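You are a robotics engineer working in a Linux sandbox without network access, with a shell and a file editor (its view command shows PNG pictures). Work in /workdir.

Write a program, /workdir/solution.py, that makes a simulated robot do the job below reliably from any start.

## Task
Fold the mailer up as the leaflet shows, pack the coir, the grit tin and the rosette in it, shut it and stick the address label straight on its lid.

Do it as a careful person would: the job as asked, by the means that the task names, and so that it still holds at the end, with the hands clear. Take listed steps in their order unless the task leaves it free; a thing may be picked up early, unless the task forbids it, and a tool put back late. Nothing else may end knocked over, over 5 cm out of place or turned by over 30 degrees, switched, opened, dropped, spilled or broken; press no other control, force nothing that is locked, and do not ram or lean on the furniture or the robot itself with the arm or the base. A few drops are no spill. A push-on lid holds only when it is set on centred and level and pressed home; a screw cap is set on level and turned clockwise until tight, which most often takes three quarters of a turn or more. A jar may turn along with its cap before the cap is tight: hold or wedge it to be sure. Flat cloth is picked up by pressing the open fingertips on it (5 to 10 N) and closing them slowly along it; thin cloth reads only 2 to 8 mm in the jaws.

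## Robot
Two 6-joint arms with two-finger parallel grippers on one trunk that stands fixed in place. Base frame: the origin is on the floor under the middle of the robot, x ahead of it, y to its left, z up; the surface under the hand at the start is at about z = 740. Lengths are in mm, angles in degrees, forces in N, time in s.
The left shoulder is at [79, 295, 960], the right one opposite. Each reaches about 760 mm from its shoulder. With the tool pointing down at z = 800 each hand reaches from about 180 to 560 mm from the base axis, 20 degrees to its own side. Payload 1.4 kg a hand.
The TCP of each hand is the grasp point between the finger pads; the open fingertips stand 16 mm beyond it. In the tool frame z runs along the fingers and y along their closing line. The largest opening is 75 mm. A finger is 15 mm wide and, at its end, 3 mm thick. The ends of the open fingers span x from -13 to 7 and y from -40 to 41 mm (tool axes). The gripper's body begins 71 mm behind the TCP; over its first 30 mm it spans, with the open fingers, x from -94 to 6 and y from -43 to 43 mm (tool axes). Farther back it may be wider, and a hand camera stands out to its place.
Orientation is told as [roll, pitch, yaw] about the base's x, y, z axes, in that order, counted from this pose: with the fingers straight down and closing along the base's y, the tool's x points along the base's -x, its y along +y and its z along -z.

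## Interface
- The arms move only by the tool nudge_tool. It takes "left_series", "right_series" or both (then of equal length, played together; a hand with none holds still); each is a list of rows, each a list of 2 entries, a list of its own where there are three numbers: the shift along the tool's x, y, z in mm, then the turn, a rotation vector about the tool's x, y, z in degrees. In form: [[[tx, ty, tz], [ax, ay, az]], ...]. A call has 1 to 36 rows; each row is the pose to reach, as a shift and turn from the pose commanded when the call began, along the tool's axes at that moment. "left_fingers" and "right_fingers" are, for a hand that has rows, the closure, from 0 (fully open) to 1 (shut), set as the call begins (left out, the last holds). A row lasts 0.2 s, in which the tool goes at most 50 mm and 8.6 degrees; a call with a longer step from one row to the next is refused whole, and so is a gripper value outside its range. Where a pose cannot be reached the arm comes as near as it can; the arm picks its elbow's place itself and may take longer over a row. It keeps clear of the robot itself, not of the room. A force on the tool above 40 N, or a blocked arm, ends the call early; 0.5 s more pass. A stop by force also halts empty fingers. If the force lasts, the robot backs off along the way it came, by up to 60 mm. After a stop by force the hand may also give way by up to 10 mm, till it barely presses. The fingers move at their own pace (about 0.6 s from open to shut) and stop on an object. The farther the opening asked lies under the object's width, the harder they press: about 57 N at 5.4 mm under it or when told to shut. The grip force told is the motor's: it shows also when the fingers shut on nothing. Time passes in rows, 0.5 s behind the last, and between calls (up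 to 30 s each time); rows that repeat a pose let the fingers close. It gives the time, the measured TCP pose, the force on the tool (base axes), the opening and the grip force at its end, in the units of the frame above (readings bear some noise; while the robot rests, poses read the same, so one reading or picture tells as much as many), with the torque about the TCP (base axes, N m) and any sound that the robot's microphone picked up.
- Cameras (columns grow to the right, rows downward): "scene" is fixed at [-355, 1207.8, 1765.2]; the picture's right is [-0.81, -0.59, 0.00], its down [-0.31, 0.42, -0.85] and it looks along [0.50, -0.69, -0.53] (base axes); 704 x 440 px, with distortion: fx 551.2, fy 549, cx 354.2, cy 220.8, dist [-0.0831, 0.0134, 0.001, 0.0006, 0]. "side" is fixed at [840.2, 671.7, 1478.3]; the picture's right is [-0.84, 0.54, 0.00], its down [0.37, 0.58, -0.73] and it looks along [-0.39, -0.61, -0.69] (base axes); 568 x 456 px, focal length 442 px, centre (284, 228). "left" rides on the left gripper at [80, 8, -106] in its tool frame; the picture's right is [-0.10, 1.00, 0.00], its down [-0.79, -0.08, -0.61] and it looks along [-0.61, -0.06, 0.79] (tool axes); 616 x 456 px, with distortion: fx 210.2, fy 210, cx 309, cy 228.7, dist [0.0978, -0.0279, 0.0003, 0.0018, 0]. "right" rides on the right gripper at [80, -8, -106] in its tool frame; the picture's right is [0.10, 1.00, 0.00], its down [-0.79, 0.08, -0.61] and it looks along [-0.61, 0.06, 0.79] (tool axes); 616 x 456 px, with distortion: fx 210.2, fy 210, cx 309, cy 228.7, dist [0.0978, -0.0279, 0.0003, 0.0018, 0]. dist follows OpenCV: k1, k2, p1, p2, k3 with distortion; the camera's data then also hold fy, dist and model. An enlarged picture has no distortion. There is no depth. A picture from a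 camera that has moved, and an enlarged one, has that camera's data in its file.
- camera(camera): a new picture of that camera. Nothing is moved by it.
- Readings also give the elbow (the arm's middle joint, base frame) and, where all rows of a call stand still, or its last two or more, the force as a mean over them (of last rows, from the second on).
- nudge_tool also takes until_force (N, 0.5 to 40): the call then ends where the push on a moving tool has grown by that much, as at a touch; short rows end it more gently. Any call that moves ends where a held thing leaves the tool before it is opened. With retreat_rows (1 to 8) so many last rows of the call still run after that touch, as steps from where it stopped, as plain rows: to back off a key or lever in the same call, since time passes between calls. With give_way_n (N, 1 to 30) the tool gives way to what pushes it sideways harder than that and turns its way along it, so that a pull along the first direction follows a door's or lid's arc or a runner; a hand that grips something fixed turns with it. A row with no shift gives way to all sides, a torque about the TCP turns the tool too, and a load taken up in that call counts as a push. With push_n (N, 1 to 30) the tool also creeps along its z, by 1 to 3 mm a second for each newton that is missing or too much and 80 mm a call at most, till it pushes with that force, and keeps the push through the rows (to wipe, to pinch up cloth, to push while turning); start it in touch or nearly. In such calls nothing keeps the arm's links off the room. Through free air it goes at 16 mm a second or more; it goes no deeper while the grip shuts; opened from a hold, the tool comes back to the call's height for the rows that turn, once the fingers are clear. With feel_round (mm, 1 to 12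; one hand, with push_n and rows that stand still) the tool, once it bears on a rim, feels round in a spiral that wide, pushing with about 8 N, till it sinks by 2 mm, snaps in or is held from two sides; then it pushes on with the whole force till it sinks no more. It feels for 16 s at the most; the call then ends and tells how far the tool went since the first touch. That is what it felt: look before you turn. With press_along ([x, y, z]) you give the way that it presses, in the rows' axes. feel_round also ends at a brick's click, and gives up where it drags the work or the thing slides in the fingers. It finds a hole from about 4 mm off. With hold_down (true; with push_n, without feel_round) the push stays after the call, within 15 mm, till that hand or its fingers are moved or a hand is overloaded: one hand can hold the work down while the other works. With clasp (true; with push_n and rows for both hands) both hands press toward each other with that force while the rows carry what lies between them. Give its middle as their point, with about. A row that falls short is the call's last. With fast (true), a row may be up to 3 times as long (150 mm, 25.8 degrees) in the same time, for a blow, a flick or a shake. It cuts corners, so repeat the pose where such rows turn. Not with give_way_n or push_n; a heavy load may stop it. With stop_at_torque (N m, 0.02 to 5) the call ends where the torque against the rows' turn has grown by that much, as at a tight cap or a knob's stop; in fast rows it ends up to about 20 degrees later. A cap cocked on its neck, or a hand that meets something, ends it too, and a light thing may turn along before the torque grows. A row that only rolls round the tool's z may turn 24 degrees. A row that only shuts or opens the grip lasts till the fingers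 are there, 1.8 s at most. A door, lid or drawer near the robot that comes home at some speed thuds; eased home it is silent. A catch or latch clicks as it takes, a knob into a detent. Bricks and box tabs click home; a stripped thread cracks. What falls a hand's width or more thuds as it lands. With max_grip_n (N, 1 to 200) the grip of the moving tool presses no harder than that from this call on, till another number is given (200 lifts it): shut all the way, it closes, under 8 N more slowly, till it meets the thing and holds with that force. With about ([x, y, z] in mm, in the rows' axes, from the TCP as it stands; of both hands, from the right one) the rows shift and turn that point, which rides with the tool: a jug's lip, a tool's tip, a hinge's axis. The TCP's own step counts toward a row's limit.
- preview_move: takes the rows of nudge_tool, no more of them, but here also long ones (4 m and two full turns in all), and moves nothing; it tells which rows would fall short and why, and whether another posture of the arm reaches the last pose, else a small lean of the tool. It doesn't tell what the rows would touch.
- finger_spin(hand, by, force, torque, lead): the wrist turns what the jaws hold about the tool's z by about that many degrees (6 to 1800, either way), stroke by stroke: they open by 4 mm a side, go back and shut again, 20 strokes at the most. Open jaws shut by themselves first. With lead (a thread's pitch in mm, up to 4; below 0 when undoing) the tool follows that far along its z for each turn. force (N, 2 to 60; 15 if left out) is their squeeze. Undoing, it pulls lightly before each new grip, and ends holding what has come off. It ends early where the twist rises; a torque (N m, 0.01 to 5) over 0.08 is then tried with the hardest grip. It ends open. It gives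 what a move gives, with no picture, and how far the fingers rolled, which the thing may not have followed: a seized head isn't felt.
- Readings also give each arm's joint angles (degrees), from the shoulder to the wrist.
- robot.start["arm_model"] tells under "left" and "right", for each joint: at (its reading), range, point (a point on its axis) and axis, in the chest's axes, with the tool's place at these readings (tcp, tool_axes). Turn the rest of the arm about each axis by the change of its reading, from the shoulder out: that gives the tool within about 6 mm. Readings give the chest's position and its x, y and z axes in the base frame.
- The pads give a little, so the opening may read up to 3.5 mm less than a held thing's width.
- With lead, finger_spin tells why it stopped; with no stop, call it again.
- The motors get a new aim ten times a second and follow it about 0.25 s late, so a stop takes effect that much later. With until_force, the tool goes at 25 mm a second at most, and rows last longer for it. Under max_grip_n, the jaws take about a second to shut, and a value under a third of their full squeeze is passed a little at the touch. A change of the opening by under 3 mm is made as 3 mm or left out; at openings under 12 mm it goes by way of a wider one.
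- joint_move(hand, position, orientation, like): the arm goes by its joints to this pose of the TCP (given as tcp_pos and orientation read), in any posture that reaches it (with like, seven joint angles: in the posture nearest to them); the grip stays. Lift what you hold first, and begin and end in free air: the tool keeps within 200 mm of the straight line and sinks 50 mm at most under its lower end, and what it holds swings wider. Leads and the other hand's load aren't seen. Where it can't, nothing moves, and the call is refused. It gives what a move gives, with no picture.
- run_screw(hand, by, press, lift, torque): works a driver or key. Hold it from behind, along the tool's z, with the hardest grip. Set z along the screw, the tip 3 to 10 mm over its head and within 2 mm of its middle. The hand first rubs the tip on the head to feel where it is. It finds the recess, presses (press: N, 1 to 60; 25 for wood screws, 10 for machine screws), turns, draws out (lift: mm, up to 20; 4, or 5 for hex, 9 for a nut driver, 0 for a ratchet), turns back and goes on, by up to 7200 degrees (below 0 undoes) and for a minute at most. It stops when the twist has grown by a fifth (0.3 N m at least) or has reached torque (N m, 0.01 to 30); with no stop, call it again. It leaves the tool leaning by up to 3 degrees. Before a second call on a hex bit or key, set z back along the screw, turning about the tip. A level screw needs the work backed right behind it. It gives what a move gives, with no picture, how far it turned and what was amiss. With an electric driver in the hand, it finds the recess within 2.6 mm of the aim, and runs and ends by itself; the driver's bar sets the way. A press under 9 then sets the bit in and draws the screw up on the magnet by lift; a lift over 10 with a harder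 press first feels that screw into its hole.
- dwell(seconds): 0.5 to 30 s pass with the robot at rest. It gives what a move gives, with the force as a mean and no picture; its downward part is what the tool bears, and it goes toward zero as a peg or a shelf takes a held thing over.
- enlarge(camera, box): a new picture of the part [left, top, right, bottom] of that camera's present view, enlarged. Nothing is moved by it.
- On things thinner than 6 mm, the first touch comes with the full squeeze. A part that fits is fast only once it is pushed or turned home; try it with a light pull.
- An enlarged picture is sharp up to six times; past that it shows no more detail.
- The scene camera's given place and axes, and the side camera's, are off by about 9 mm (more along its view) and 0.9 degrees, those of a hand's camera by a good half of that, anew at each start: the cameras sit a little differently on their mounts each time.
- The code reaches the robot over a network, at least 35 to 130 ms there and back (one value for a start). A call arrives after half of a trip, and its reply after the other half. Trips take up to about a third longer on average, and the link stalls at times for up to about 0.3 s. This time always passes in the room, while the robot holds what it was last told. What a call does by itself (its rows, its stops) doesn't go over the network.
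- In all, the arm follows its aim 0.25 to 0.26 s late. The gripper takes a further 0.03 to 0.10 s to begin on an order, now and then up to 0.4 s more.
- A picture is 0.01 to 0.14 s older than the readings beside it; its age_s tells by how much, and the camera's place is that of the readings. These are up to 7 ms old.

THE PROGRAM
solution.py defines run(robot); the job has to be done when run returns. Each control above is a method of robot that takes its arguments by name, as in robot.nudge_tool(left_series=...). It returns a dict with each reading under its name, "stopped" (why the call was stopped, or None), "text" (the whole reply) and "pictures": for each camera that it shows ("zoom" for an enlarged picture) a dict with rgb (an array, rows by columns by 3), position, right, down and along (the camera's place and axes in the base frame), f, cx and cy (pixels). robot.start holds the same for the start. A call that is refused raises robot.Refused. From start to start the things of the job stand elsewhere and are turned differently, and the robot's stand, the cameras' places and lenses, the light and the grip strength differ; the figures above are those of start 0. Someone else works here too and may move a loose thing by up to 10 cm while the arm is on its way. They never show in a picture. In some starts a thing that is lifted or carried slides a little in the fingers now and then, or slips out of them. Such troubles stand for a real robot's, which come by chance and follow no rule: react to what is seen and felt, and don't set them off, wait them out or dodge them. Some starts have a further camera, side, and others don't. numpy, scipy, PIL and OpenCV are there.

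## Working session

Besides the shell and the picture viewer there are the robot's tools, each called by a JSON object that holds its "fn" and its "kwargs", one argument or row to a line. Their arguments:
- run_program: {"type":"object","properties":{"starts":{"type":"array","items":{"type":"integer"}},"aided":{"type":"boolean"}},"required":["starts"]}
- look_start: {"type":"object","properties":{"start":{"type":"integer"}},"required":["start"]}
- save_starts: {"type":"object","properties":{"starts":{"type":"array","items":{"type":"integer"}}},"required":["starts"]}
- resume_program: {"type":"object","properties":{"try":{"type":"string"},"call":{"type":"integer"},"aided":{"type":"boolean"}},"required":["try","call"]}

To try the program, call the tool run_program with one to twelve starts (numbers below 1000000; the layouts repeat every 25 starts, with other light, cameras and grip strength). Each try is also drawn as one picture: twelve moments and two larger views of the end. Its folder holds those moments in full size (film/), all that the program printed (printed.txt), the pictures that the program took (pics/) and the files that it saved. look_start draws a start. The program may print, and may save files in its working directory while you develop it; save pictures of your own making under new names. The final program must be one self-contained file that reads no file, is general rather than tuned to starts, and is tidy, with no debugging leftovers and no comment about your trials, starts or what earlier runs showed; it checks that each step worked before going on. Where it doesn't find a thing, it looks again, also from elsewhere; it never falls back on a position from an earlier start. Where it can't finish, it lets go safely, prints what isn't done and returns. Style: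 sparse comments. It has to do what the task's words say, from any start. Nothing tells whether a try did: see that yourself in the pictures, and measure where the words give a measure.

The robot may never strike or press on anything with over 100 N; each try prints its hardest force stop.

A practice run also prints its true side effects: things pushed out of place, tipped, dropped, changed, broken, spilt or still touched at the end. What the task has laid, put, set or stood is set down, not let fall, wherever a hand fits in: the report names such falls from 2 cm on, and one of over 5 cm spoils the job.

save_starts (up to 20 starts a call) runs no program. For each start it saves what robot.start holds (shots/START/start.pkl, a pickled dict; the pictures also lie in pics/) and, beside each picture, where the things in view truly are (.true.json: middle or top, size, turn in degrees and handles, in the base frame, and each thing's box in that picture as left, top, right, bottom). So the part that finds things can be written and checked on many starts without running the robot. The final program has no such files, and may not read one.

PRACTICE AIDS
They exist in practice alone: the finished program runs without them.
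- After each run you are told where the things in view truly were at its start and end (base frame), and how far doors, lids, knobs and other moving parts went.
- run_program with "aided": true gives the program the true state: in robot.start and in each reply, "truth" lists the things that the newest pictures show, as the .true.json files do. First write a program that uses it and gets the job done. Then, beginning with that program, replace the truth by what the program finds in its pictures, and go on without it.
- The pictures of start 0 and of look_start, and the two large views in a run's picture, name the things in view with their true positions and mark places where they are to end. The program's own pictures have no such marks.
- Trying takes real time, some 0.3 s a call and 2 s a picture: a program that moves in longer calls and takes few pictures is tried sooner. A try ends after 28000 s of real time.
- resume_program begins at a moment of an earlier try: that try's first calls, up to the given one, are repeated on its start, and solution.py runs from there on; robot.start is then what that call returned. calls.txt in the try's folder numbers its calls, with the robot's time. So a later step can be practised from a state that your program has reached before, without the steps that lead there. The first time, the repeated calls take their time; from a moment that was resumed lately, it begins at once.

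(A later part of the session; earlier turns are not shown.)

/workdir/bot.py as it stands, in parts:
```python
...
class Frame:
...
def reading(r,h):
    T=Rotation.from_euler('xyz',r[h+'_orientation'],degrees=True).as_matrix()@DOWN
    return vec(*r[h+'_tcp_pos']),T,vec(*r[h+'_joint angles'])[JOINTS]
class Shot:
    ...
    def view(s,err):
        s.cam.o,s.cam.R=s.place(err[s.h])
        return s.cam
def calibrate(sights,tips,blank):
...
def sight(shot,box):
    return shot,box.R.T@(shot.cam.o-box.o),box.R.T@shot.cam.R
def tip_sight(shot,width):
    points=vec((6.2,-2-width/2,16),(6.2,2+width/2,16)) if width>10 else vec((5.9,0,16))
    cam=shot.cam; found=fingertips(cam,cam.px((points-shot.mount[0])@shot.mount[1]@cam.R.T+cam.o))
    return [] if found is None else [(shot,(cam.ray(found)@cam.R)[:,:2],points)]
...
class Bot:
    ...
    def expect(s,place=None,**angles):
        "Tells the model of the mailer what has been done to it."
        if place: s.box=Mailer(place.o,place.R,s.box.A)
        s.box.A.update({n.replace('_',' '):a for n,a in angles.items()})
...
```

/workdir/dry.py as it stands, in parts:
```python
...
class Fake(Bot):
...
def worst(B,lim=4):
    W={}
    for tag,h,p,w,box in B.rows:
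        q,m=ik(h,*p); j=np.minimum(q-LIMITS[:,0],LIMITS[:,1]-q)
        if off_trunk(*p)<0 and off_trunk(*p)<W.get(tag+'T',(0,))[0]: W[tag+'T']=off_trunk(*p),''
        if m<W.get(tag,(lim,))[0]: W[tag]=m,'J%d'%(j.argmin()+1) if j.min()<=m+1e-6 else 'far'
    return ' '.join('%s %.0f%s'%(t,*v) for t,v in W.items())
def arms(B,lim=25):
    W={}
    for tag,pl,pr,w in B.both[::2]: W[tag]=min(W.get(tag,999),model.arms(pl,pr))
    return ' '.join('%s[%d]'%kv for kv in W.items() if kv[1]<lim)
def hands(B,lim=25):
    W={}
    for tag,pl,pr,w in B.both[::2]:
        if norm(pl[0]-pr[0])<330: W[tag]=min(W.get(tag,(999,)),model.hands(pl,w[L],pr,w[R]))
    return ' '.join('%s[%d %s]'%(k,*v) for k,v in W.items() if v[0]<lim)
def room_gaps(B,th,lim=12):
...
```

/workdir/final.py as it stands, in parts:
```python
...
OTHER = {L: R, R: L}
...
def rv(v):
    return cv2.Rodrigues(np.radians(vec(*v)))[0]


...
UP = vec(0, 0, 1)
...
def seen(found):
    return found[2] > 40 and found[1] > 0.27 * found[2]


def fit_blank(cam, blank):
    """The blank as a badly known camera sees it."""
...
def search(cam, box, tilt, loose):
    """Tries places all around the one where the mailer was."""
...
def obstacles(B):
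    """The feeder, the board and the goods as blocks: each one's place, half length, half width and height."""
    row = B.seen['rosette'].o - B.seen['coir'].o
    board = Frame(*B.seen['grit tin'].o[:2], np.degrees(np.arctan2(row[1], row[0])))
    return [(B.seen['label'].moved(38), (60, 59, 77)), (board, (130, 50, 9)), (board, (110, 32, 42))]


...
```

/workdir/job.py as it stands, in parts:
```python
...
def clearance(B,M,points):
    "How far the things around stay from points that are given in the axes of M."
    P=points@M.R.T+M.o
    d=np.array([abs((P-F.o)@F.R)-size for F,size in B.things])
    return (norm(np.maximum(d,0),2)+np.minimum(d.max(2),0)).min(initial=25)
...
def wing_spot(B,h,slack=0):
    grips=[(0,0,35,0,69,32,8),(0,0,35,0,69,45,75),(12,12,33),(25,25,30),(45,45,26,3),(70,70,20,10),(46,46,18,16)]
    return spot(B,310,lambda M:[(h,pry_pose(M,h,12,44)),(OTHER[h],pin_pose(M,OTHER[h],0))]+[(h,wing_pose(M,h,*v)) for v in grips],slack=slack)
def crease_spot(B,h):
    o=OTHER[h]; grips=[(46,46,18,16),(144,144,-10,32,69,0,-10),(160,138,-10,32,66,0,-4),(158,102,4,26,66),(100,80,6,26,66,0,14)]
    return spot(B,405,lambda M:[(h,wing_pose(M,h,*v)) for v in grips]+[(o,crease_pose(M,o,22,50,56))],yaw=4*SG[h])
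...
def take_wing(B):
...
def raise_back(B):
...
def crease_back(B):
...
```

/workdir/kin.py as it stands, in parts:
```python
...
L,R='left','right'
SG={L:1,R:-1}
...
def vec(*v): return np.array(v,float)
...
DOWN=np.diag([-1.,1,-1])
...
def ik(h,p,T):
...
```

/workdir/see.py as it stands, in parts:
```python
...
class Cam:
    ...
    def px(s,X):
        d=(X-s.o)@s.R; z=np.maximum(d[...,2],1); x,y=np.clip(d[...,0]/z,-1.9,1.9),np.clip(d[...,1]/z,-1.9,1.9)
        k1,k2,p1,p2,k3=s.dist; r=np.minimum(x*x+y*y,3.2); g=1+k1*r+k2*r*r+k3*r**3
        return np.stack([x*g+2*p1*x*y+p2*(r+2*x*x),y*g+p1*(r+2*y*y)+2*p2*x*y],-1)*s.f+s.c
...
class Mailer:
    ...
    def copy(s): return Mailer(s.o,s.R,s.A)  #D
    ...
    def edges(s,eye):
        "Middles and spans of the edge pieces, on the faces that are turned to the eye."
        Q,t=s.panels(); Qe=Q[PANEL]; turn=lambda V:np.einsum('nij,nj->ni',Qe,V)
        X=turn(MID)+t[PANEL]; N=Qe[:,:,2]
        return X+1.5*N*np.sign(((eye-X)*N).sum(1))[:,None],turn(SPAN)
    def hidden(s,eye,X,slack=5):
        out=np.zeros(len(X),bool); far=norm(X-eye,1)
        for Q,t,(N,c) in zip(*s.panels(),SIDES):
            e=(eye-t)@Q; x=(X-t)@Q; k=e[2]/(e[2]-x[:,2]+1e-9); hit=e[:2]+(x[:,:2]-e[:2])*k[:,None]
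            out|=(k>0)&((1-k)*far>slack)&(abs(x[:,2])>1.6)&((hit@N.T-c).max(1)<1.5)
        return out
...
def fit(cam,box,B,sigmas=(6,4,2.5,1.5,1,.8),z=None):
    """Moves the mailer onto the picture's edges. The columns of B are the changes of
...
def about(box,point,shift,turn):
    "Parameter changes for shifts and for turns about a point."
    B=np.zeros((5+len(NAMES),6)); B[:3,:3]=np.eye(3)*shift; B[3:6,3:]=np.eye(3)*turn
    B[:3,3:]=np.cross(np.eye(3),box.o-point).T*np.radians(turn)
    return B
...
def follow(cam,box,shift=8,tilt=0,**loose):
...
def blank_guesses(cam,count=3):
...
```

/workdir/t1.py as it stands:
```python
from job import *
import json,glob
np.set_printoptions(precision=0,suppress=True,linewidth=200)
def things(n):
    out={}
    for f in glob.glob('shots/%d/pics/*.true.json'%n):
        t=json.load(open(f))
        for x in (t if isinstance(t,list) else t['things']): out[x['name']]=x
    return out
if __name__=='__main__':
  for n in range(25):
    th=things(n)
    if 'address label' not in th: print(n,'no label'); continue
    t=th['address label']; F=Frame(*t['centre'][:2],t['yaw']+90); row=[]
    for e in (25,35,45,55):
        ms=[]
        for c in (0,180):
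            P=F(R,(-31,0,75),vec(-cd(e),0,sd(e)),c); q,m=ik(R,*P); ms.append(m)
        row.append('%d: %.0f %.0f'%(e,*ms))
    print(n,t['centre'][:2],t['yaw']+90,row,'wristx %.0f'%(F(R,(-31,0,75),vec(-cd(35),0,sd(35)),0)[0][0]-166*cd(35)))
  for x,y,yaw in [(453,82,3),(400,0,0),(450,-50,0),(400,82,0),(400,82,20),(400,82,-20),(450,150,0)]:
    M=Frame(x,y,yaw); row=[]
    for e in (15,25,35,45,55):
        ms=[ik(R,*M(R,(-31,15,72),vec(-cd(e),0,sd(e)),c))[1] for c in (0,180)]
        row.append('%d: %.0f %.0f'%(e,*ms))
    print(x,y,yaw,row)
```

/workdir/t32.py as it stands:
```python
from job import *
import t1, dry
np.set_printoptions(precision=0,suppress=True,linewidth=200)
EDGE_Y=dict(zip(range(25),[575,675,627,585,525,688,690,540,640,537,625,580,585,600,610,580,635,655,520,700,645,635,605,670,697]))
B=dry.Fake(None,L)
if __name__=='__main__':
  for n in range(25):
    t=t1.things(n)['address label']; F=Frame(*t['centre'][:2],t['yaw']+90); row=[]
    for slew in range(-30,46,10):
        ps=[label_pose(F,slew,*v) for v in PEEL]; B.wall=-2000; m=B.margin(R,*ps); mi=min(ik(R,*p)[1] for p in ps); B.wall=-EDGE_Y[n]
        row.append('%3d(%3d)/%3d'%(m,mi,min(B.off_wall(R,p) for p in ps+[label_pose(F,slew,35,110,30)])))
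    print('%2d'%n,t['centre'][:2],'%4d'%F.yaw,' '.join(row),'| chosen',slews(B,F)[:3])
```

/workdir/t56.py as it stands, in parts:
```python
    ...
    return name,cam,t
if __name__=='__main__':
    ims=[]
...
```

```bash
cd /workdir && sed -n 140,165p see.py; cat vis.py; cat > rp.py <<'EOF'
import sys,glob,json,pickle,os
from job import *
def load(f):
    p=json.load(open(f[:-4]+'.json')); p['rgb']=cv2.imread(f)[...,::-1].copy(); return p
S0={L:((326.4,224.0,987.4),(-0.2,-0.3,-0.5)),R:((269.4,-58.0,956.1),(-0.1,-0.6,0.5))}
MOUNT={}
for h in SG:
    c=Cam(load(f'start0/pics/000_{h}.png')); T=Rotation.from_euler('xyz',S0[h][1],degrees=True).as_matrix()@DOWN
    MOUNT[h]=T.T@(c.o-vec(*S0[h][0])),T.T@c.R
def shot(run,k):
    f=glob.glob(f'runs/{run}/pics/{k:03d}_*t.png')[0]; h=L if 'left' in f else R; pic=load(f); c=Cam(pic)
    T=c.R@MOUNT[h][1].T; p=c.o-T@MOUNT[h][0]; q=ik(h,p,T)[0]
    r={h+'_tcp_pos':p,h+'_orientation':Rotation.from_matrix(T@DOWN).as_euler('xyz',degrees=True),h+'_joint angles':np.insert(q,2,0)}
    return Shot(h,pic,r)
def calib(run):
    fn=f'runs/{run}/cal.pkl'
    if os.path.exists(fn): return pickle.load(open(fn,'rb'))
    ks=sorted(int(os.path.basename(f)[:3]) for f in glob.glob(f'runs/{run}/pics/*t.png'))[2:]
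    err={h:np.zeros(18) for h in SG}; tips=[t for k in ks[:2] for t in tip_sight(shot(run,k),75)]
    cams=[shot(run,k).view(err) for k in ks[2:4]]
    found=[(fit(cam,guess,about(guess,cam.o,8,2)),guess) for cam in cams for guess in blank_guesses(cam)]
    blank=max(found,key=lambda f:f[0][1])[1]; sights=[]
    for i in range(6):
        for k in ks[4+2*i:6+2*i]:
            s=shot(run,k); tips+=tip_sight(s,0); f=fit_blank(s.view(err),blank)
            if seen(f): sights.append(sight(s,f[0]))
        if sights: err,blank,mis=calibrate(sights,tips,blank)
    print(mis.round(1),blank.o); pickle.dump((err,blank),open(fn,'wb')); return err,blank
def say(box):
    return '%.0f %.0f z%.0f yaw %.1f '%(*box.o[:2],box.o[2]-740,np.degrees(np.arctan2(-box.R[0,1],box.R[1,1])))+' '.join('%s=%.0f'%(n.replace(' ','_'),a) for n,a in box.A.items() if abs(a)>1.5)
def draw(cam,box):
    im=cv2.resize(cam.rgb[...,::-1],None,fx=2,fy=2); X,T=box.edges(cam.o); ok=~box.hidden(cam.o,X)
    for u,v in zip(cam.px(X[ok]-T[ok]/2),cam.px(X[ok]+T[ok]/2)): cv2.line(im,tuple((u*2+.5).astype(int)),tuple((v*2+.5).astype(int)),(255,255,0),1)
    return im
if __name__=='__main__': calib(sys.argv[1])
EOF
(python3 rp.py 183_start1004 & python3 rp.py 183_start1009; wait)
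```

```text
    B=np.zeros((5+len(NAMES),6)); B[:3,:3]=np.eye(3)*shift; B[3:6,3:]=np.eye(3)*turn
    B[:3,3:]=np.cross(np.eye(3),box.o-point).T*np.radians(turn)
    return B
def likeness(cam,box):
    _,_,d,g,count=profiles(cam,box,6)
    return (g*np.exp(-d*d/4)).max(1,initial=0).sum()-.15*count
def follow(cam,box,shift=8,tilt=0,**loose):
    "The mailer as a picture shows it and the share of edges found, from a guess with these spreads."
    hinges=[loose.get(n.replace(' ','_'),1.5) for n in NAMES[1:]]; rigid=about(box,box.o,1,1)*(shift,shift,2*tilt,tilt,tilt,shift/2.5)
    B=np.c_[about(box,cam.o,1,.3),rigid,np.eye(5+len(NAMES))[:,6:]*hinges]; e=np.eye(B.shape[1])
    def worth(z): return likeness(cam,moved(box,B@z))-z@z/4
    def refine(z,sigmas):
        now=fit(cam,box,B,sigmas,z)[0]
        return getattr(now,'z',z)
    starts=[0*e[0]]+[g*e[k] for k in (6,7,9,10,11) for g in (-1.3,1.3) if norm(B[:,k])>2]
    z=max((refine(z,(6,3.5,2,1.2)) for z in starts),key=worth)
    for _ in range(2):
        for k,spread in enumerate(hinges,12):
            if spread>4:
                best=max((z+e[k]*(v-z[k]) for v in np.arange(-2.6,2.7,max(3/spread,.09))),key=worth)
                if abs(best[k]-z[k])*spread>2: z=max(z,refine(best,(2,1.2)),key=worth)
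        z=max(z,refine(z,(4,2.5,1.5,1)),key=worth)
    now,score,count=fit(cam,box,B,(1,.8),z)
    if not count: return box,0
    found=moved(box,B[:,6:]@now.z[6:])
    found.good=now.good  #D
import numpy as np, cv2, pickle
from PIL import Image
def proj(p,X):
    X=np.asarray(X,float); d=X-np.asarray(p['position'])
    x=d@np.asarray(p['right']); y=d@np.asarray(p['down']); z=d@np.asarray(p['along'])
    x=x/z; y=y/z
    if 'dist' in p:
        k1,k2,p1,p2,k3=p['dist']; r2=x*x+y*y; g=1+k1*r2+k2*r2*r2+k3*r2**3
        x,y=x*g+2*p1*x*y+p2*(r2+2*x*x), y*g+p1*(r2+2*y*y)+2*p2*x*y
    return np.stack([p['f']*x+p['cx'],p.get('fy',p['f'])*y+p['cy']],-1)
def rect(p,c,yaw,z,ur,vr,s):
    u=np.arange(ur[0],ur[1],1/s); v=np.arange(vr[1],vr[0],-1/s)
    U,V=np.meshgrid(u,v); a=np.radians(yaw)
    X=np.stack([c[0]+U*np.cos(a)-V*np.sin(a),c[1]+U*np.sin(a)+V*np.cos(a),U*0+z],-1)
    m=proj(p,X).astype(np.float32)
    return cv2.remap(p['rgb'],m[...,0],m[...,1],cv2.INTER_CUBIC)
[1.4 0.8 1.5 0.8 1.2 1.2 0.7 1.5 1.9 1.3 1.7 1.4] [311.03589397  80.07225162 740.        ]
[1.5 1.1 1.  1.3 1.  1.3 2.2 0.8 2.6 1.  1.6 0.9] [323.00487639 151.74785764 740.        ]
```

```bash
cd /workdir && cat > t61.py <<'EOF'
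from rp import *
run='183_start1004'; err,blank=calib(run)
s=shot(run,244); cam=s.view(err); box=Mailer((311,95,740),rv((0,0,3)),{'left wing':18}); box,sh=follow(cam,box,15,0,left_wing=8); print(244,sh,say(box))
s=shot(run,278); cam=s.view(err); ims=[]
for x in (365,):
  for back,lid in ((137,8),(105,50),(88,60)):
    b=Mailer((x,97,740),rv((0,0,7)),{'back':back,'lid':lid,'left wing':-5}); r,sh=follow(cam,b,12,0,back=10,lid=12,left_wing=8); print(278,back,round(sh,2),say(r)); ims.append(draw(cam,r)[100:800,400:1000])
b=Mailer((365,97,740),rv((0,0,7)),{'back':137,'lid':8,'left wing':-5})
r,sh=search(cam,b,0,dict(back=10,lid=12,left_wing=8)); print('search',sh,say(r))
cv2.imwrite('v/a.png',np.hstack(ims))
s=shot(run,318); cam=s.view(err)
for back in (50,65,86):
    b=Mailer((385,110,740),rv((0,0,7)),{'back':back,'lid':-15,'front':85}); r,sh=follow(cam,b,18,0,back=12,lid=12,left_wing=8,front=8,left_back_ear=15,right_back_ear=15); print(318,back,round(sh,2),say(r))
EOF
python3 t61.py
```

```text
244 0.5144446698244106 312 81 z0 yaw -3.2 left_wing=21
278 137 0.2 368 91 z0 yaw 4.5 back=115 lid=33 left_wing=4
278 105 0.23 366 92 z0 yaw 4.8 back=89 lid=66 left_wing=-5
278 88 0.25 366 91 z0 yaw 5.0 back=88 lid=67 left_wing=-5
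search 0.19301400108786682 369 91 z0 yaw 4.2 back=116 lid=32 left_wing=4
318 50 0.48 387 143 z0 yaw 18.8 front=80 back=40 lid=34 left_back_ear=3 left_wing=2
318 65 0.47 387 143 z0 yaw 18.7 front=72 back=40 lid=33 left_back_ear=3 left_wing=2
318 86 0.45 388 143 z0 yaw 18.7 front=72 back=40 lid=33 left_back_ear=3 left_wing=2
```

View /workdir/v/a.png

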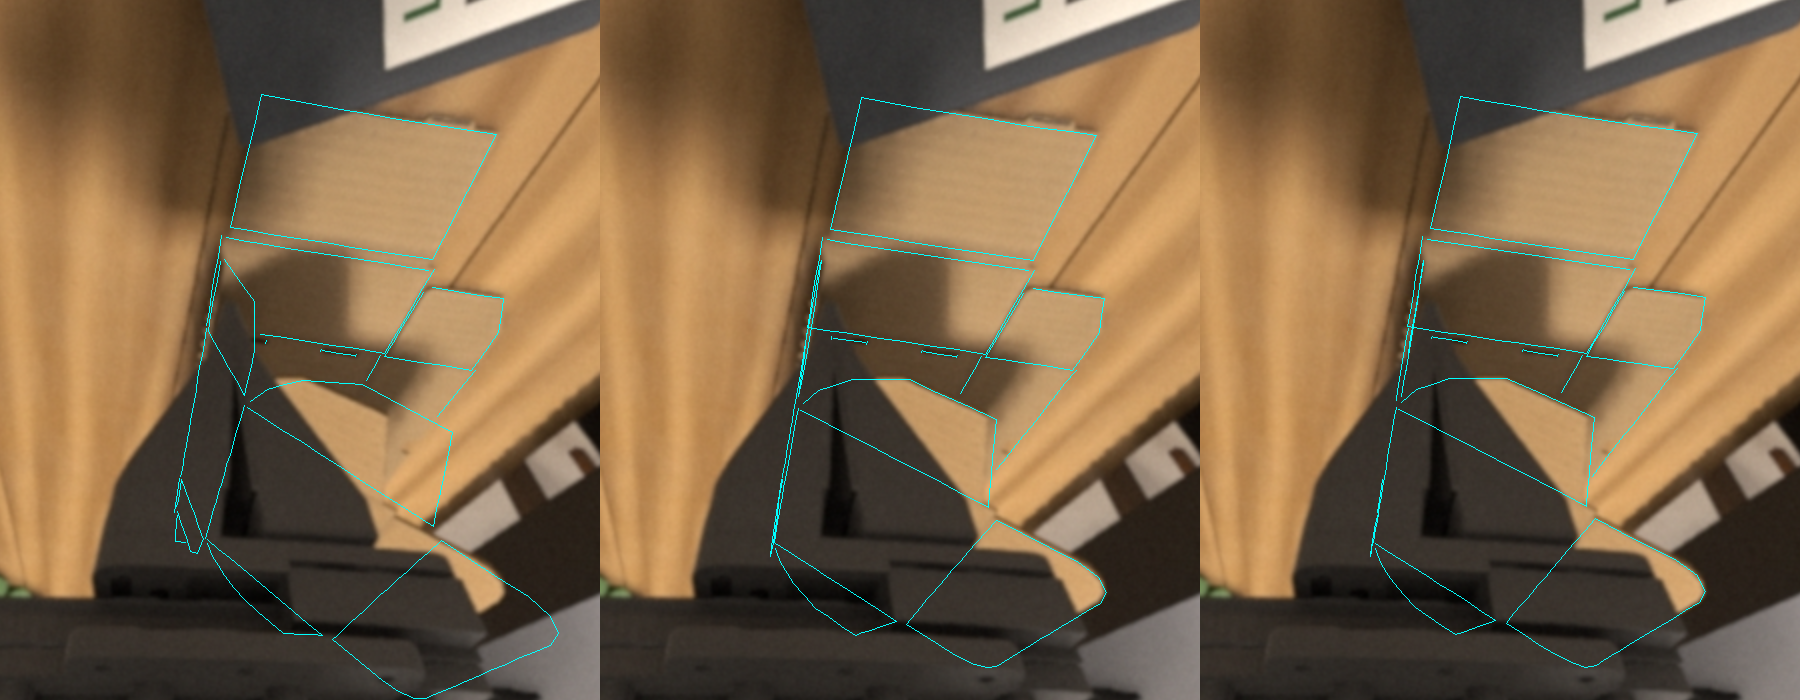

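```bash
cd /workdir && cat t9.py; cat dry.py | head -70; ls runs/182_start79 | head; sed -n 1,80p dev.py
```

```text
from dry import *
import t1,dev,time,sys
from t32 import EDGE_Y
spots=[]; real=job.spot
f=lambda M:'%.0f,%.0f,%.0f'%(*M.o[:2],M.yaw)
for n in (map(int,sys.argv[1:]) if sys.argv[1:] else range(25)):
    th=t1.things(n); m=th['mailer']; t=time.time()
    B=Fake(Mailer((*m['centre'][:2],740),rv(UP*(m['yaw']+90))),L,th); B.things=obstacles(B); job.print=lambda *a:None; out=[]; B.wall=-EDGE_Y[n]
    for st in STAGES[1:]: st(B); out.append(f(B.place))
    print(n,B.first[0],' '.join(o for i,o in enumerate(out) if i==0 or o!=out[i-1]),'|',worst(B,1),'|',arms(B,12),'|',room_gaps(B,th,6),'| wall',min((round(B.off_wall(h,p)),tag) for tag,h,p,w,box in B.rows))
"dry run of stages: IK margins by line for given places"
import sys, job, eye, bot, dev, t1, collections, model
from job import *
class Fake(Bot):
    clicks=property(lambda s:len(s.rows),lambda s,v:None)
    def __init__(s,box,first,th=None):
        s.err={h:np.zeros(18) for h in SG}; s.cmd={h:parked(h) for h in SG}; s.pressed={}; s.packed=set(); s.wall=-900; s.stop=None; s.box=box; s.first=first; s.rows=[]; s.both=[]; s.w={L:0,R:0}
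        s.last={L+'_moment':[-9,0,0],R+'_moment':[9,0,0]}; th=th or t1.things(13)
        s.seen={k:Frame(*th[n]['centre'][:2],th[n]['yaw']+90*(k=='label')) for k,n in zip(FOOT,('coir','grit tin','rosette','address label'))}
    def pose(s,h): return s.cmd[h]
    def force(s,h): return vec(0,0,30)
    def width(s,h): return 70 if sys._getframe(1).f_code.co_name=='pry' else 9 if sys._getframe(1).f_code.co_name in("seat","stroke","palm") else 50
    def feel(s,h,force=8): s.cmd[h]=lifted(s.cmd[h],-8)
    def reaches(s,h,pose): return True
    def judge_thing(s,*a): pass
    def pic(s,*a): pass
    def sabotage(s,h): return False
    def sabotage_lid(s): return False
    keep_label=pic
    def send(s,rows,jaws=None,**k):
        f=sys._getframe(1)
        while not f.f_code.co_filename.endswith('job.py'): f=f.f_back
        s.w.update(jaws or {})
        for i in range(len(next(iter(rows.values())))): s.both.append(('%s:%d'%(f.f_code.co_name,f.f_lineno),*[rows[h][i] if h in rows else s.cmd[h] for h in SG],dict(s.w)))
        for h,w in rows.items(): s.cmd[h]=w[-1]; s.rows+=[('%s:%d%s'%(f.f_code.co_name,f.f_lineno,h[0].upper()),h,p,s.w[h],s.box.copy()) for p in w]
        return True
def nolook(B,h,*a,**k):
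    if B.box.A['back']>95 and B.box.A['front']>80: B.box.A['back']=90
    return B.place
job.look=eye.look=nolook; job.glance=lambda *a,**k:True
job.holding=lambda *a:True; STAGES=[f for fs in STEPS.values() for f in fs]
job.front_edge=lambda *a:50
job.need=lambda *a:None
job.scout=lambda *a:None; job.held_label=lambda *a:np.zeros(3); job.spy=lambda *a,**k:None; Fake.shot=lambda s,h:type("S",(),{"view":lambda s,e:None})()
def close_in(B,h,name,pose,jaws): B.travel({h:pose(B.seen[name])},{h:jaws}); return B.seen[name]
job.close_in=close_in
def unpacked(B,real=job.unpacked):
    B.shot=lambda h:type('S',(),{'view':lambda s,e:None})(); job.spy=lambda *a,**k:B.place; job.blobs=lambda *a:[]; real(B); return []
job.unpacked=unpacked
def costed(M): M.cost=0; return M
def dry(first,place,stages=None,things=None):
    if things is None: job.spot=lambda B,x,*a,**k:costed(Frame(x,*place))
    B=Fake(Mailer((380,place[0],740),rv(UP*place[1])),first); B.things=things
    for f in stages or STAGES[1:]: f(B)
    return B
def worst(B,lim=4):
    W={}
    for tag,h,p,w,box in B.rows:
        q,m=ik(h,*p); j=np.minimum(q-LIMITS[:,0],LIMITS[:,1]-q)
        if off_trunk(*p)<0 and off_trunk(*p)<W.get(tag+'T',(0,))[0]: W[tag+'T']=off_trunk(*p),''
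        if m<W.get(tag,(lim,))[0]: W[tag]=m,'J%d'%(j.argmin()+1) if j.min()<=m+1e-6 else 'far'
    return ' '.join('%s %.0f%s'%(t,*v) for t,v in W.items())
def arms(B,lim=25):
    W={}
    for tag,pl,pr,w in B.both[::2]: W[tag]=min(W.get(tag,999),model.arms(pl,pr))
    return ' '.join('%s[%d]'%kv for kv in W.items() if kv[1]<lim)
def hands(B,lim=25):
    W={}
    for tag,pl,pr,w in B.both[::2]:
        if norm(pl[0]-pr[0])<330: W[tag]=min(W.get(tag,(999,)),model.hands(pl,w[L],pr,w[R]))
    return ' '.join('%s[%d %s]'%(k,*v) for k,v in W.items() if v[0]<lim)
def room_gaps(B,th,lim=12):
    "the hands' gaps to the feeder, the goods and the table"
    t=th['address label']; F=Frame(*t['centre'][:2],t['yaw']+90).moved(37.7); t=th['grit tin']; G=Frame(*t['centre'][:2],t['yaw']); W={}; packed=False
    for tag,h,p,w,box in B.rows[::2]:
        P,names=model.skin(10*round(w/10)); X=P@p[1].T+p[0]; f=tag.split(':')[0]; packed|=f=='put'
        for k,M,size in (('feeder',F,(60,59,77)),('board',G,(50,130,9)),('goods',G,(30,112,42))):
            if k!='feeder' and f=='fetch' or k=='goods' and packed: continue
            d=abs((X-M.o)@M.R)-size; d=norm(np.maximum(d,0),1)+np.minimum(d.max(1),0); i=d.argmin()
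            if k=='feeder' and f=='peel' and names[i][:3] in ('tip','fin'): continue
calls.txt
film
film.png
log.txt
looks
pics
printed.txt
solution.py
import sys, pickle, glob, os, traceback
from bot import *
from PIL import Image
np.set_printoptions(precision=1,suppress=True,linewidth=200)
FULL={'front':'front wall','back':'back wall','lid':'lid','tuck':'tuck flap'}
for k in SG: FULL.update({k+' '+a:k+' '+b for a,b in [('front ear',)*2,('back ear',)*2,('wing','lid wing'),('outer','outer wall'),('top','wall top'),('inner','inner wall')]})
def extra(r): return [l for l in r['text'].split('\n') if l and not l.startswith(('left_','right_','chest','time_s','left joints','right joints','head pan'))]
def short(n): return n if ' ' not in n else n[0].upper()+(''.join(w[0] for w in n.split()[1:]) if 'ear' in n else n.split()[1][:3])
def true_things(th,X=lambda p:p):
    def rim(c,yaw,a,b,z): return [X(vec(*c[:2],0)+rv(UP*yaw)@(u*a/2,v*b/2,740+z)) for u in np.linspace(-1,1,9) for v in np.linspace(-1,1,9) if max(abs(u),abs(v))==1]
    t=th['address label']; P=rim(t['centre']+rv(UP*(t['yaw']+90))[:,0]*37.7,t['yaw'],120,118,77)
    t=th['grit tin']; P+=rim(t['centre'],t['yaw'],100,260,9)+rim(t['centre'],t['yaw'],60,215,42)
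    return np.array(P)
SABOTAGE=(); SABOTAGE_LID={113:1,123:2}
class Dev(Bot):
    n=0; clicks=0; gauge=None; seen={}; done='second_side'
    def __init__(s,robot):
        s.th={}; s.note(robot.start); super().__init__(robot)
    def note(s,r):
        for t in r.get('truth',[]): s.th[t['name']]=t
        if r.get('truth'):
            s.fresh={t['name'] for t in r['truth']}
            if 'mailer' not in s.fresh and 'mailer' in s.th:
                Q,t=Mailer((0,0,0),np.eye(3),s.angles()).panels(); A,Bq=[],[]
                for n in ('front','back','left outer','right outer','lid'):
                    if 'mailer '+FULL[n] in s.fresh:
                        P=np.array(PARTS[n][3]); i=NAMES.index(n); A.append(complex(*(Q[i]@(*(P.min(0)+P.max(0))/2,0)+t[i])[:2])); Bq.append(complex(*s.th['mailer '+FULL[n]]['centre'][:2]))
                if len(A)>1 and np.std(A)>25:
                    A,Bq=np.array(A),np.array(Bq); k=((Bq-Bq.mean())*np.conj(A-A.mean())).sum(); k/=abs(k); c=Bq.mean()-k*A.mean()
                    s.th['mailer']=dict(s.th['mailer'],centre=[c.real,c.imag,741],yaw=np.degrees(np.angle(k))-90,tilt=0)
    def call(s,name,**kw):
        s.n+=1; r=super().call(name,**kw); s.note(r)
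        if name=='preview_move': return r
        f=sys._getframe(1)
        while f.f_back and f.f_code.co_filename.endswith(('bot.py','dev.py')): via=f.f_code.co_name; f=f.f_back
        notes=[e[:6]+'..'+e[e.find('(row'):][:90] if 'out of reach' in e else e[:110] for e in extra(r) if 'stops so far' not in e and (name not in ('camera','enlarge') or 'heard' in e)]
        hands=[h for h in SG if h+'_series' in kw]
        if hands or notes:
            T=s.truth() if s.gauge else Frame(380,0,0); out='%d %s:%d %s'%(s.n,f.f_code.co_name,f.f_lineno,via[:4])
            for h in hands: out+=' %s %d %d %d F %d %d %d w%.3g'%(h[0].upper(),*T.local(h,s.tip(h)).round(),*(T.axes(h).T@s.force(h)).round(),round(s.width(h),1))
            if s.gauge:
                if not hasattr(s,'told'): s.told={}
                now=s.angles()|{'x':T.o[0],'y':T.o[1],'yaw':T.yaw,'tilt':s.th['mailer']['tilt']}
                for n,a in now.items():
                    if abs(a-s.told.get(n,0))>=2: s.told[n]=a; out+=' %s=%.0f'%(short(n),a)
            t=s.th.get('address label')
            if t and 'address label' in s.fresh and s.gauge and f.f_code.co_name in ('peel','stick','press','dab'):
                F=s.seen['label'] if f.f_code.co_name=='peel' else T; now='lab %d %d %d r%.0f t%.0f %s'%(*F.local(L,s.X(t['centre'])),t['yaw']+90-F.yaw,t['tilt'],t.get('foot_top_z',''))
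                if now!=getattr(s,'lab',''): s.lab=now; out+=' '+now
            print(out,*['!! '+e for e in notes])
        return r
    def judge(s,h,cam,shift,tilt,loose,box,share):
        true=s.model() if s.gauge else box; f=sys._getframe(2)
        while f.f_code.co_filename.endswith('eye.py'): f=f.f_back
        os.makedirs('looks',exist_ok=True); pickle.dump((h,cam.rgb,cam.o,cam.R,cam.f,cam.c,cam.dist,s.box,shift,tilt,loose,true,[n for n,f in FULL.items() if 'mailer '+f in s.fresh]),open('looks/%03d.pkl'%s.n,'wb'))
        print('%d %s:%d LOOK %s q%.2f err %d %d r%.1f t%.0f'%(s.n,f.f_code.co_name,f.f_lineno,h[0].upper(),share,*(true.R.T@(box.o-true.o))[:2].round(),logR(true.R.T@box.R)[2],norm(logR(true.R.T@box.R)[:2])),' '.join('%s=%.0f/%.0f%s'%(short(n),box.A[n],true.A[n],'' if 'mailer '+FULL[n] in s.fresh else '?') for n in NAMES[1:] if loose.get(n.replace(' ','_'),0)>3 or abs(box.A[n]-true.A[n])>6 and 'mailer '+FULL[n] in s.fresh))
    def judge_thing(s,name,place,cam):
        t=s.th.get('address label' if name=='label' else name); os.makedirs('looks',exist_ok=True); pickle.dump((name,cam.rgb,cam.o,cam.R,cam.f,cam.c,cam.dist,t and s.X(t['centre'])),open('looks/%03d%s.pkl'%(s.n,name[0]),'wb'))
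        if place is None or t is None: return print(s.n,'SPY',name,place and place.o[:2])
        print(s.n,'SPY',name,'err',(place.o-s.X(t['centre']))[:2].round(1),'r%.1f'%((place.yaw-t['yaw']-90*(name=='label')-logR(s.gauge[0])[2]+90)%180-90) if name in ('coir','label') else '',t['centre'],t['tilt'])
    def sabotage(s,h):
        k=int(os.getcwd().split('start')[-1]); hit=k%25 in SABOTAGE and h==s.first and not hasattr(s,'spoilt')
        if hit: s.spoilt=1; print('SABOTAGE')
        return hit
    def sabotage_lid(s):
        k=int(os.getcwd().split('start')[-1]); s.lids=getattr(s,'lids',0)+1
        return SABOTAGE_LID.get(k)==s.lids
    def true_things(s):
        import t1
        here=os.getcwd(); os.chdir('/workdir'); th=t1.things(int(here.split('start')[-1])%25); os.chdir(here)
        return true_things(th,s.X)
    def set_gauge(s,box):
        if 'mailer' not in s.th: return
        m=s.th['mailer']; Q=box.R@rv((0,0,-m['yaw']-90)); s.gauge=Q,box.o-Q@(*m['centre'][:2],740); print('gauge',box.o[:2]-m['centre'][:2],logR(Q)[2].round(1))
    def X(s,p): return s.gauge[0]@p+s.gauge[1] if s.gauge else vec(*p)
    def truth(s):
        m=s.th['mailer']; return Frame(*s.X(m['centre'])[:2],m['yaw']+90+logR(s.gauge[0])[2])
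    def angles(s): return {n:s.th['mailer '+f]['now'] for n,f in FULL.items() if 'mailer '+f in s.th}
    def st(s,M,tag,h,*names,at=TIP,side=None):
        if 'mailer' not in s.th: return print(tag,h[0],M.local(h,s.tip(h,at)).round(),'F',s.force(h).round(),'w%.0f'%s.width(h))
```

```bash
cd /workdir && cat > t62.py <<'EOF'
from dry import *
import t1,dev,time,sys
from t32 import EDGE_Y
f=lambda M:'%.0f,%.0f,%.0f'%(*M.o[:2],M.yaw)
for n in (map(int,sys.argv[1:]) if sys.argv[1:] else range(25)):
    th=t1.things(n); m=th['mailer']
    B=Fake(Mailer((*m['centre'][:2],740),rv(UP*(m['yaw']+90))),None,th); B.things=obstacles(B); job.print=lambda *a:None; out=[]; B.wall=-EDGE_Y[n]
    take_wing(B); a=f(B.place); B.rows=[]; B.both=[]; raise_back(B); M=B.place; b=f(M); crease_back(B)
    card=(Mailer(M.o,M.R,{'back':46}).edges(M.o)[0]-M.o)@M.R; card=card[(card[:,2]<60)&(abs(card[:,1])>104)]
    print(n,B.first[0],a,b,'clear %.0f'%clearance(B,M,card),'|',worst(B,5),'|',arms(B,20),'|',hands(B,20),'|',room_gaps(B,th,10))
EOF
python3 t62.py 0 1 2 3 4 5 6 7 8 9 10 11 12 > o1.txt & python3 t62.py 13 14 15 16 17 18 19 20 21 22 23 24 > o2.txt; wait; cat o1.txt o2.txt
```

```text
0 l 310,20,20 405,50,4 clear 23 | raise_back:116L 4J3 |  |  | 
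1 r 295,-20,-4 390,-10,-4 clear 25 |  |  |  | raise_back:118R[2 feeder/cam] raise_back:119R[7 feeder/cam] crease_back:133R[8 feeder/cam]
2 l 295,30,-0 405,-30,4 clear 9 |  |  |  | 
3 l 310,60,-0 405,20,4 clear 24 |  |  |  | 
4 l 310,70,-0 390,100,8 clear 15 | raise_back:121L -1J6 raise_back:121LT -1 crease_back:130R -7far crease_back:132L -1J6 crease_back:132R -6far crease_back:133L 2J6 crease_back:134L 2J6 crease_back:134R -7far |  |  | 
5 r 310,-80,-4 390,-70,-4 clear 11 | raise_back:121R 4J6 crease_back:130L 5far crease_back:132R 4J6 |  |  | crease_back:133R[5 feeder/cam] crease_back:134R[7 feeder/cam]
6 l 295,30,-4 405,-50,8 clear 12 |  |  |  | 
7 l 310,60,-0 405,40,4 clear 25 |  |  |  | 
8 l 295,40,-0 405,0,4 clear 25 |  |  |  | 
9 l 310,90,4 390,90,8 clear 15 | raise_back:121LT -1 raise_back:121L 4J6 crease_back:130R -4far crease_back:132L 4J6 crease_back:132R -3far crease_back:134R -3far |  |  | 
10 l 295,40,-4 405,0,4 clear 25 |  |  |  | 
11 l 310,60,-0 405,50,4 clear 20 |  |  |  | 
12 l 310,60,-0 405,40,4 clear 20 |  |  |  | 
13 l 310,60,-0 405,40,4 clear 25 |  |  |  | 
14 l 310,60,-0 405,20,4 clear 25 |  |  |  | 
15 l 310,60,-0 405,20,4 clear 25 |  |  |  | 
16 r 295,-40,4 405,0,-4 clear 25 |  |  |  | 
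17 r 295,-20,-8 405,-10,-4 clear 25 | raise_back:115LT -1 |  |  | raise_back:118R[3 feeder/cam] raise_back:121R[8 feeder/cam] crease_back:133R[1 feeder/cam] crease_back:134R[3 feeder/cam] crease_back:135R[3 feeder/cam]
18 l 310,50,4 405,30,4 clear 20 |  |  |  | 
19 r 310,-60,-0 405,-20,-4 clear 25 |  |  |  | 
20 r 280,-10,4 405,-30,-4 clear 22 | raise_back:115LT -12 raise_back:116LT -5 |  |  | 
21 r 295,-40,4 405,-20,-8 clear 23 | raise_back:121R 5J3 |  |  | crease_back:133R[6 feeder/stalk] crease_back:134R[9 feeder/stalk]
22 l 295,40,-0 405,10,4 clear 25 |  |  |  | 
23 l 310,60,-0 405,10,4 clear 25 |  |  |  | 
24 r 310,-60,-0 405,-10,-0 clear 23 |  |  |  | 
```

```bash
cd /workdir && cat > t63.py <<'EOF'
from dry import *
import t1,dev,time,sys
from t32 import EDGE_Y
f=lambda M:'%.0f,%.0f,%.0f'%(*M.o[:2],M.yaw)
for n in (map(int,sys.argv[1:]) if sys.argv[1:] else range(25)):
    th=t1.things(n); m=th['mailer']
    B=Fake(Mailer((*m['centre'][:2],740),rv(UP*(m['yaw']+90))),None,th); B.things=obstacles(B); job.print=lambda *a:None; out=[]; B.wall=-EDGE_Y[n]
    take_wing(B); A=B.place; B.expect(back=38); M=crease_spot(B,B.first)
    card=(Mailer(M.o,M.R,{'back':46}).edges(M.o)[0]-M.o)@M.R; card=card[(card[:,2]<60)&(abs(card[:,1])>104)]
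    def path(ps):
        out=[]
        for P,Q in zip(ps,ps[1:]):
            out+=[clearance(B,Frame(*(P.o+(Q.o-P.o)*k)[:2],P.yaw+(Q.yaw-P.yaw)*k),card) for k in np.linspace(0,1,7)]
        return min(out)
    mid=lambda dy,k=.5,dyaw=0: Frame((A.o[0]*(1-k)+M.o[0]*k),(A.o[1]+M.o[1])/2+dy,(A.yaw+M.yaw)/2+dyaw)
    print(n,B.first[0],f(A),f(M),'ends %.0f %.0f'%(clearance(B,A,card),clearance(B,M,card)),'dy',[round(path([A,mid(dy),M])) for dy in (-30,-15,0,15,30,45)],'other cost %.0f'%(wing_spot(B,OTHER[B.first]).cost+crease_spot(B,OTHER[B.first]).cost-wing_spot(B,B.first).cost-M.cost))
EOF
python3 t63.py 0 1 2 3 4 5 6 7 8 9 10 11 12 > o1.txt & python3 t63.py 13 14 15 16 17 18 19 20 21 22 23 24 > o2.txt; wait; cat o1.txt o2.txt
```

```text
0 l 310,20,20 405,50,4 ends 25 23 dy [20, 22, 23, 23, 23, 23] other cost 37
1 r 295,-20,-4 390,-10,-4 ends 25 25 dy [25, 25, 25, 25, 12, -2] other cost 4
2 l 295,30,-0 405,-30,4 ends 25 9 dy [7, 3, -2, -7, -9, -9] other cost 77
3 l 310,60,-0 405,20,4 ends 25 24 dy [24, 24, 24, 24, 24, 16] other cost 70
4 l 310,70,-0 390,100,8 ends 25 15 dy [-12, 1, 9, 15, 15, 15] other cost 87
5 r 310,-80,-4 390,-70,-4 ends 20 11 dy [11, 11, 11, 1, -9, -9] other cost 79
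6 l 295,30,-4 405,-50,8 ends 13 12 dy [2, 0, -6, -9, -9, -9] other cost 11
7 l 310,60,-0 405,40,4 ends 25 25 dy [20, 25, 25, 25, 25, 25] other cost 66
8 l 295,40,-0 405,0,4 ends 25 25 dy [25, 25, 25, 25, 25, 19] other cost 4
9 l 310,90,4 390,90,8 ends 25 15 dy [-7, 8, 15, 15, 15, 14] other cost 74
10 l 295,40,-4 405,0,4 ends 25 25 dy [25, 25, 25, 23, 9, -6] other cost 24
11 l 310,60,-0 405,50,4 ends 25 20 dy [1, 15, 20, 20, 20, 20] other cost 89
12 l 310,60,-0 405,40,4 ends 25 20 dy [20, 20, 20, 20, 5, -9] other cost 112
13 l 310,60,-0 405,40,4 ends 25 25 dy [25, 25, 25, 25, 25, 25] other cost 19
14 l 310,60,-0 405,20,4 ends 25 25 dy [25, 25, 25, 25, 25, 25] other cost 66
15 l 310,60,-0 405,20,4 ends 25 25 dy [22, 25, 25, 25, 25, 25] other cost 61
16 r 295,-40,4 405,0,-4 ends 25 25 dy [25, 25, 25, 25, 25, 17] other cost 12
17 r 295,-20,-8 405,-10,-4 ends 20 25 dy [20, 20, 20, 11, -4, -9] other cost 38
18 l 310,50,4 405,30,4 ends 25 20 dy [6, 18, 20, 20, 11, -4] other cost 61
19 r 310,-60,-0 405,-20,-4 ends 25 25 dy [25, 25, 25, 25, 15, 2] other cost 37
20 r 280,-10,4 405,-30,-4 ends 25 22 dy [22, 22, 22, 14, 5, 0] other cost -3
21 r 295,-40,4 405,-20,-8 ends 25 23 dy [18, 13, 8, 4, -7, -9] other cost 2
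22 l 295,40,-0 405,10,4 ends 25 25 dy [21, 25, 25, 25, 12, -3] other cost 41
23 l 310,60,-0 405,10,4 ends 25 25 dy [23, 25, 25, 25, 25, 25] other cost 42
24 r 310,-60,-0 405,-10,0 ends 25 23 dy [23, 23, 23, 23, 23, 23] other cost 1
```

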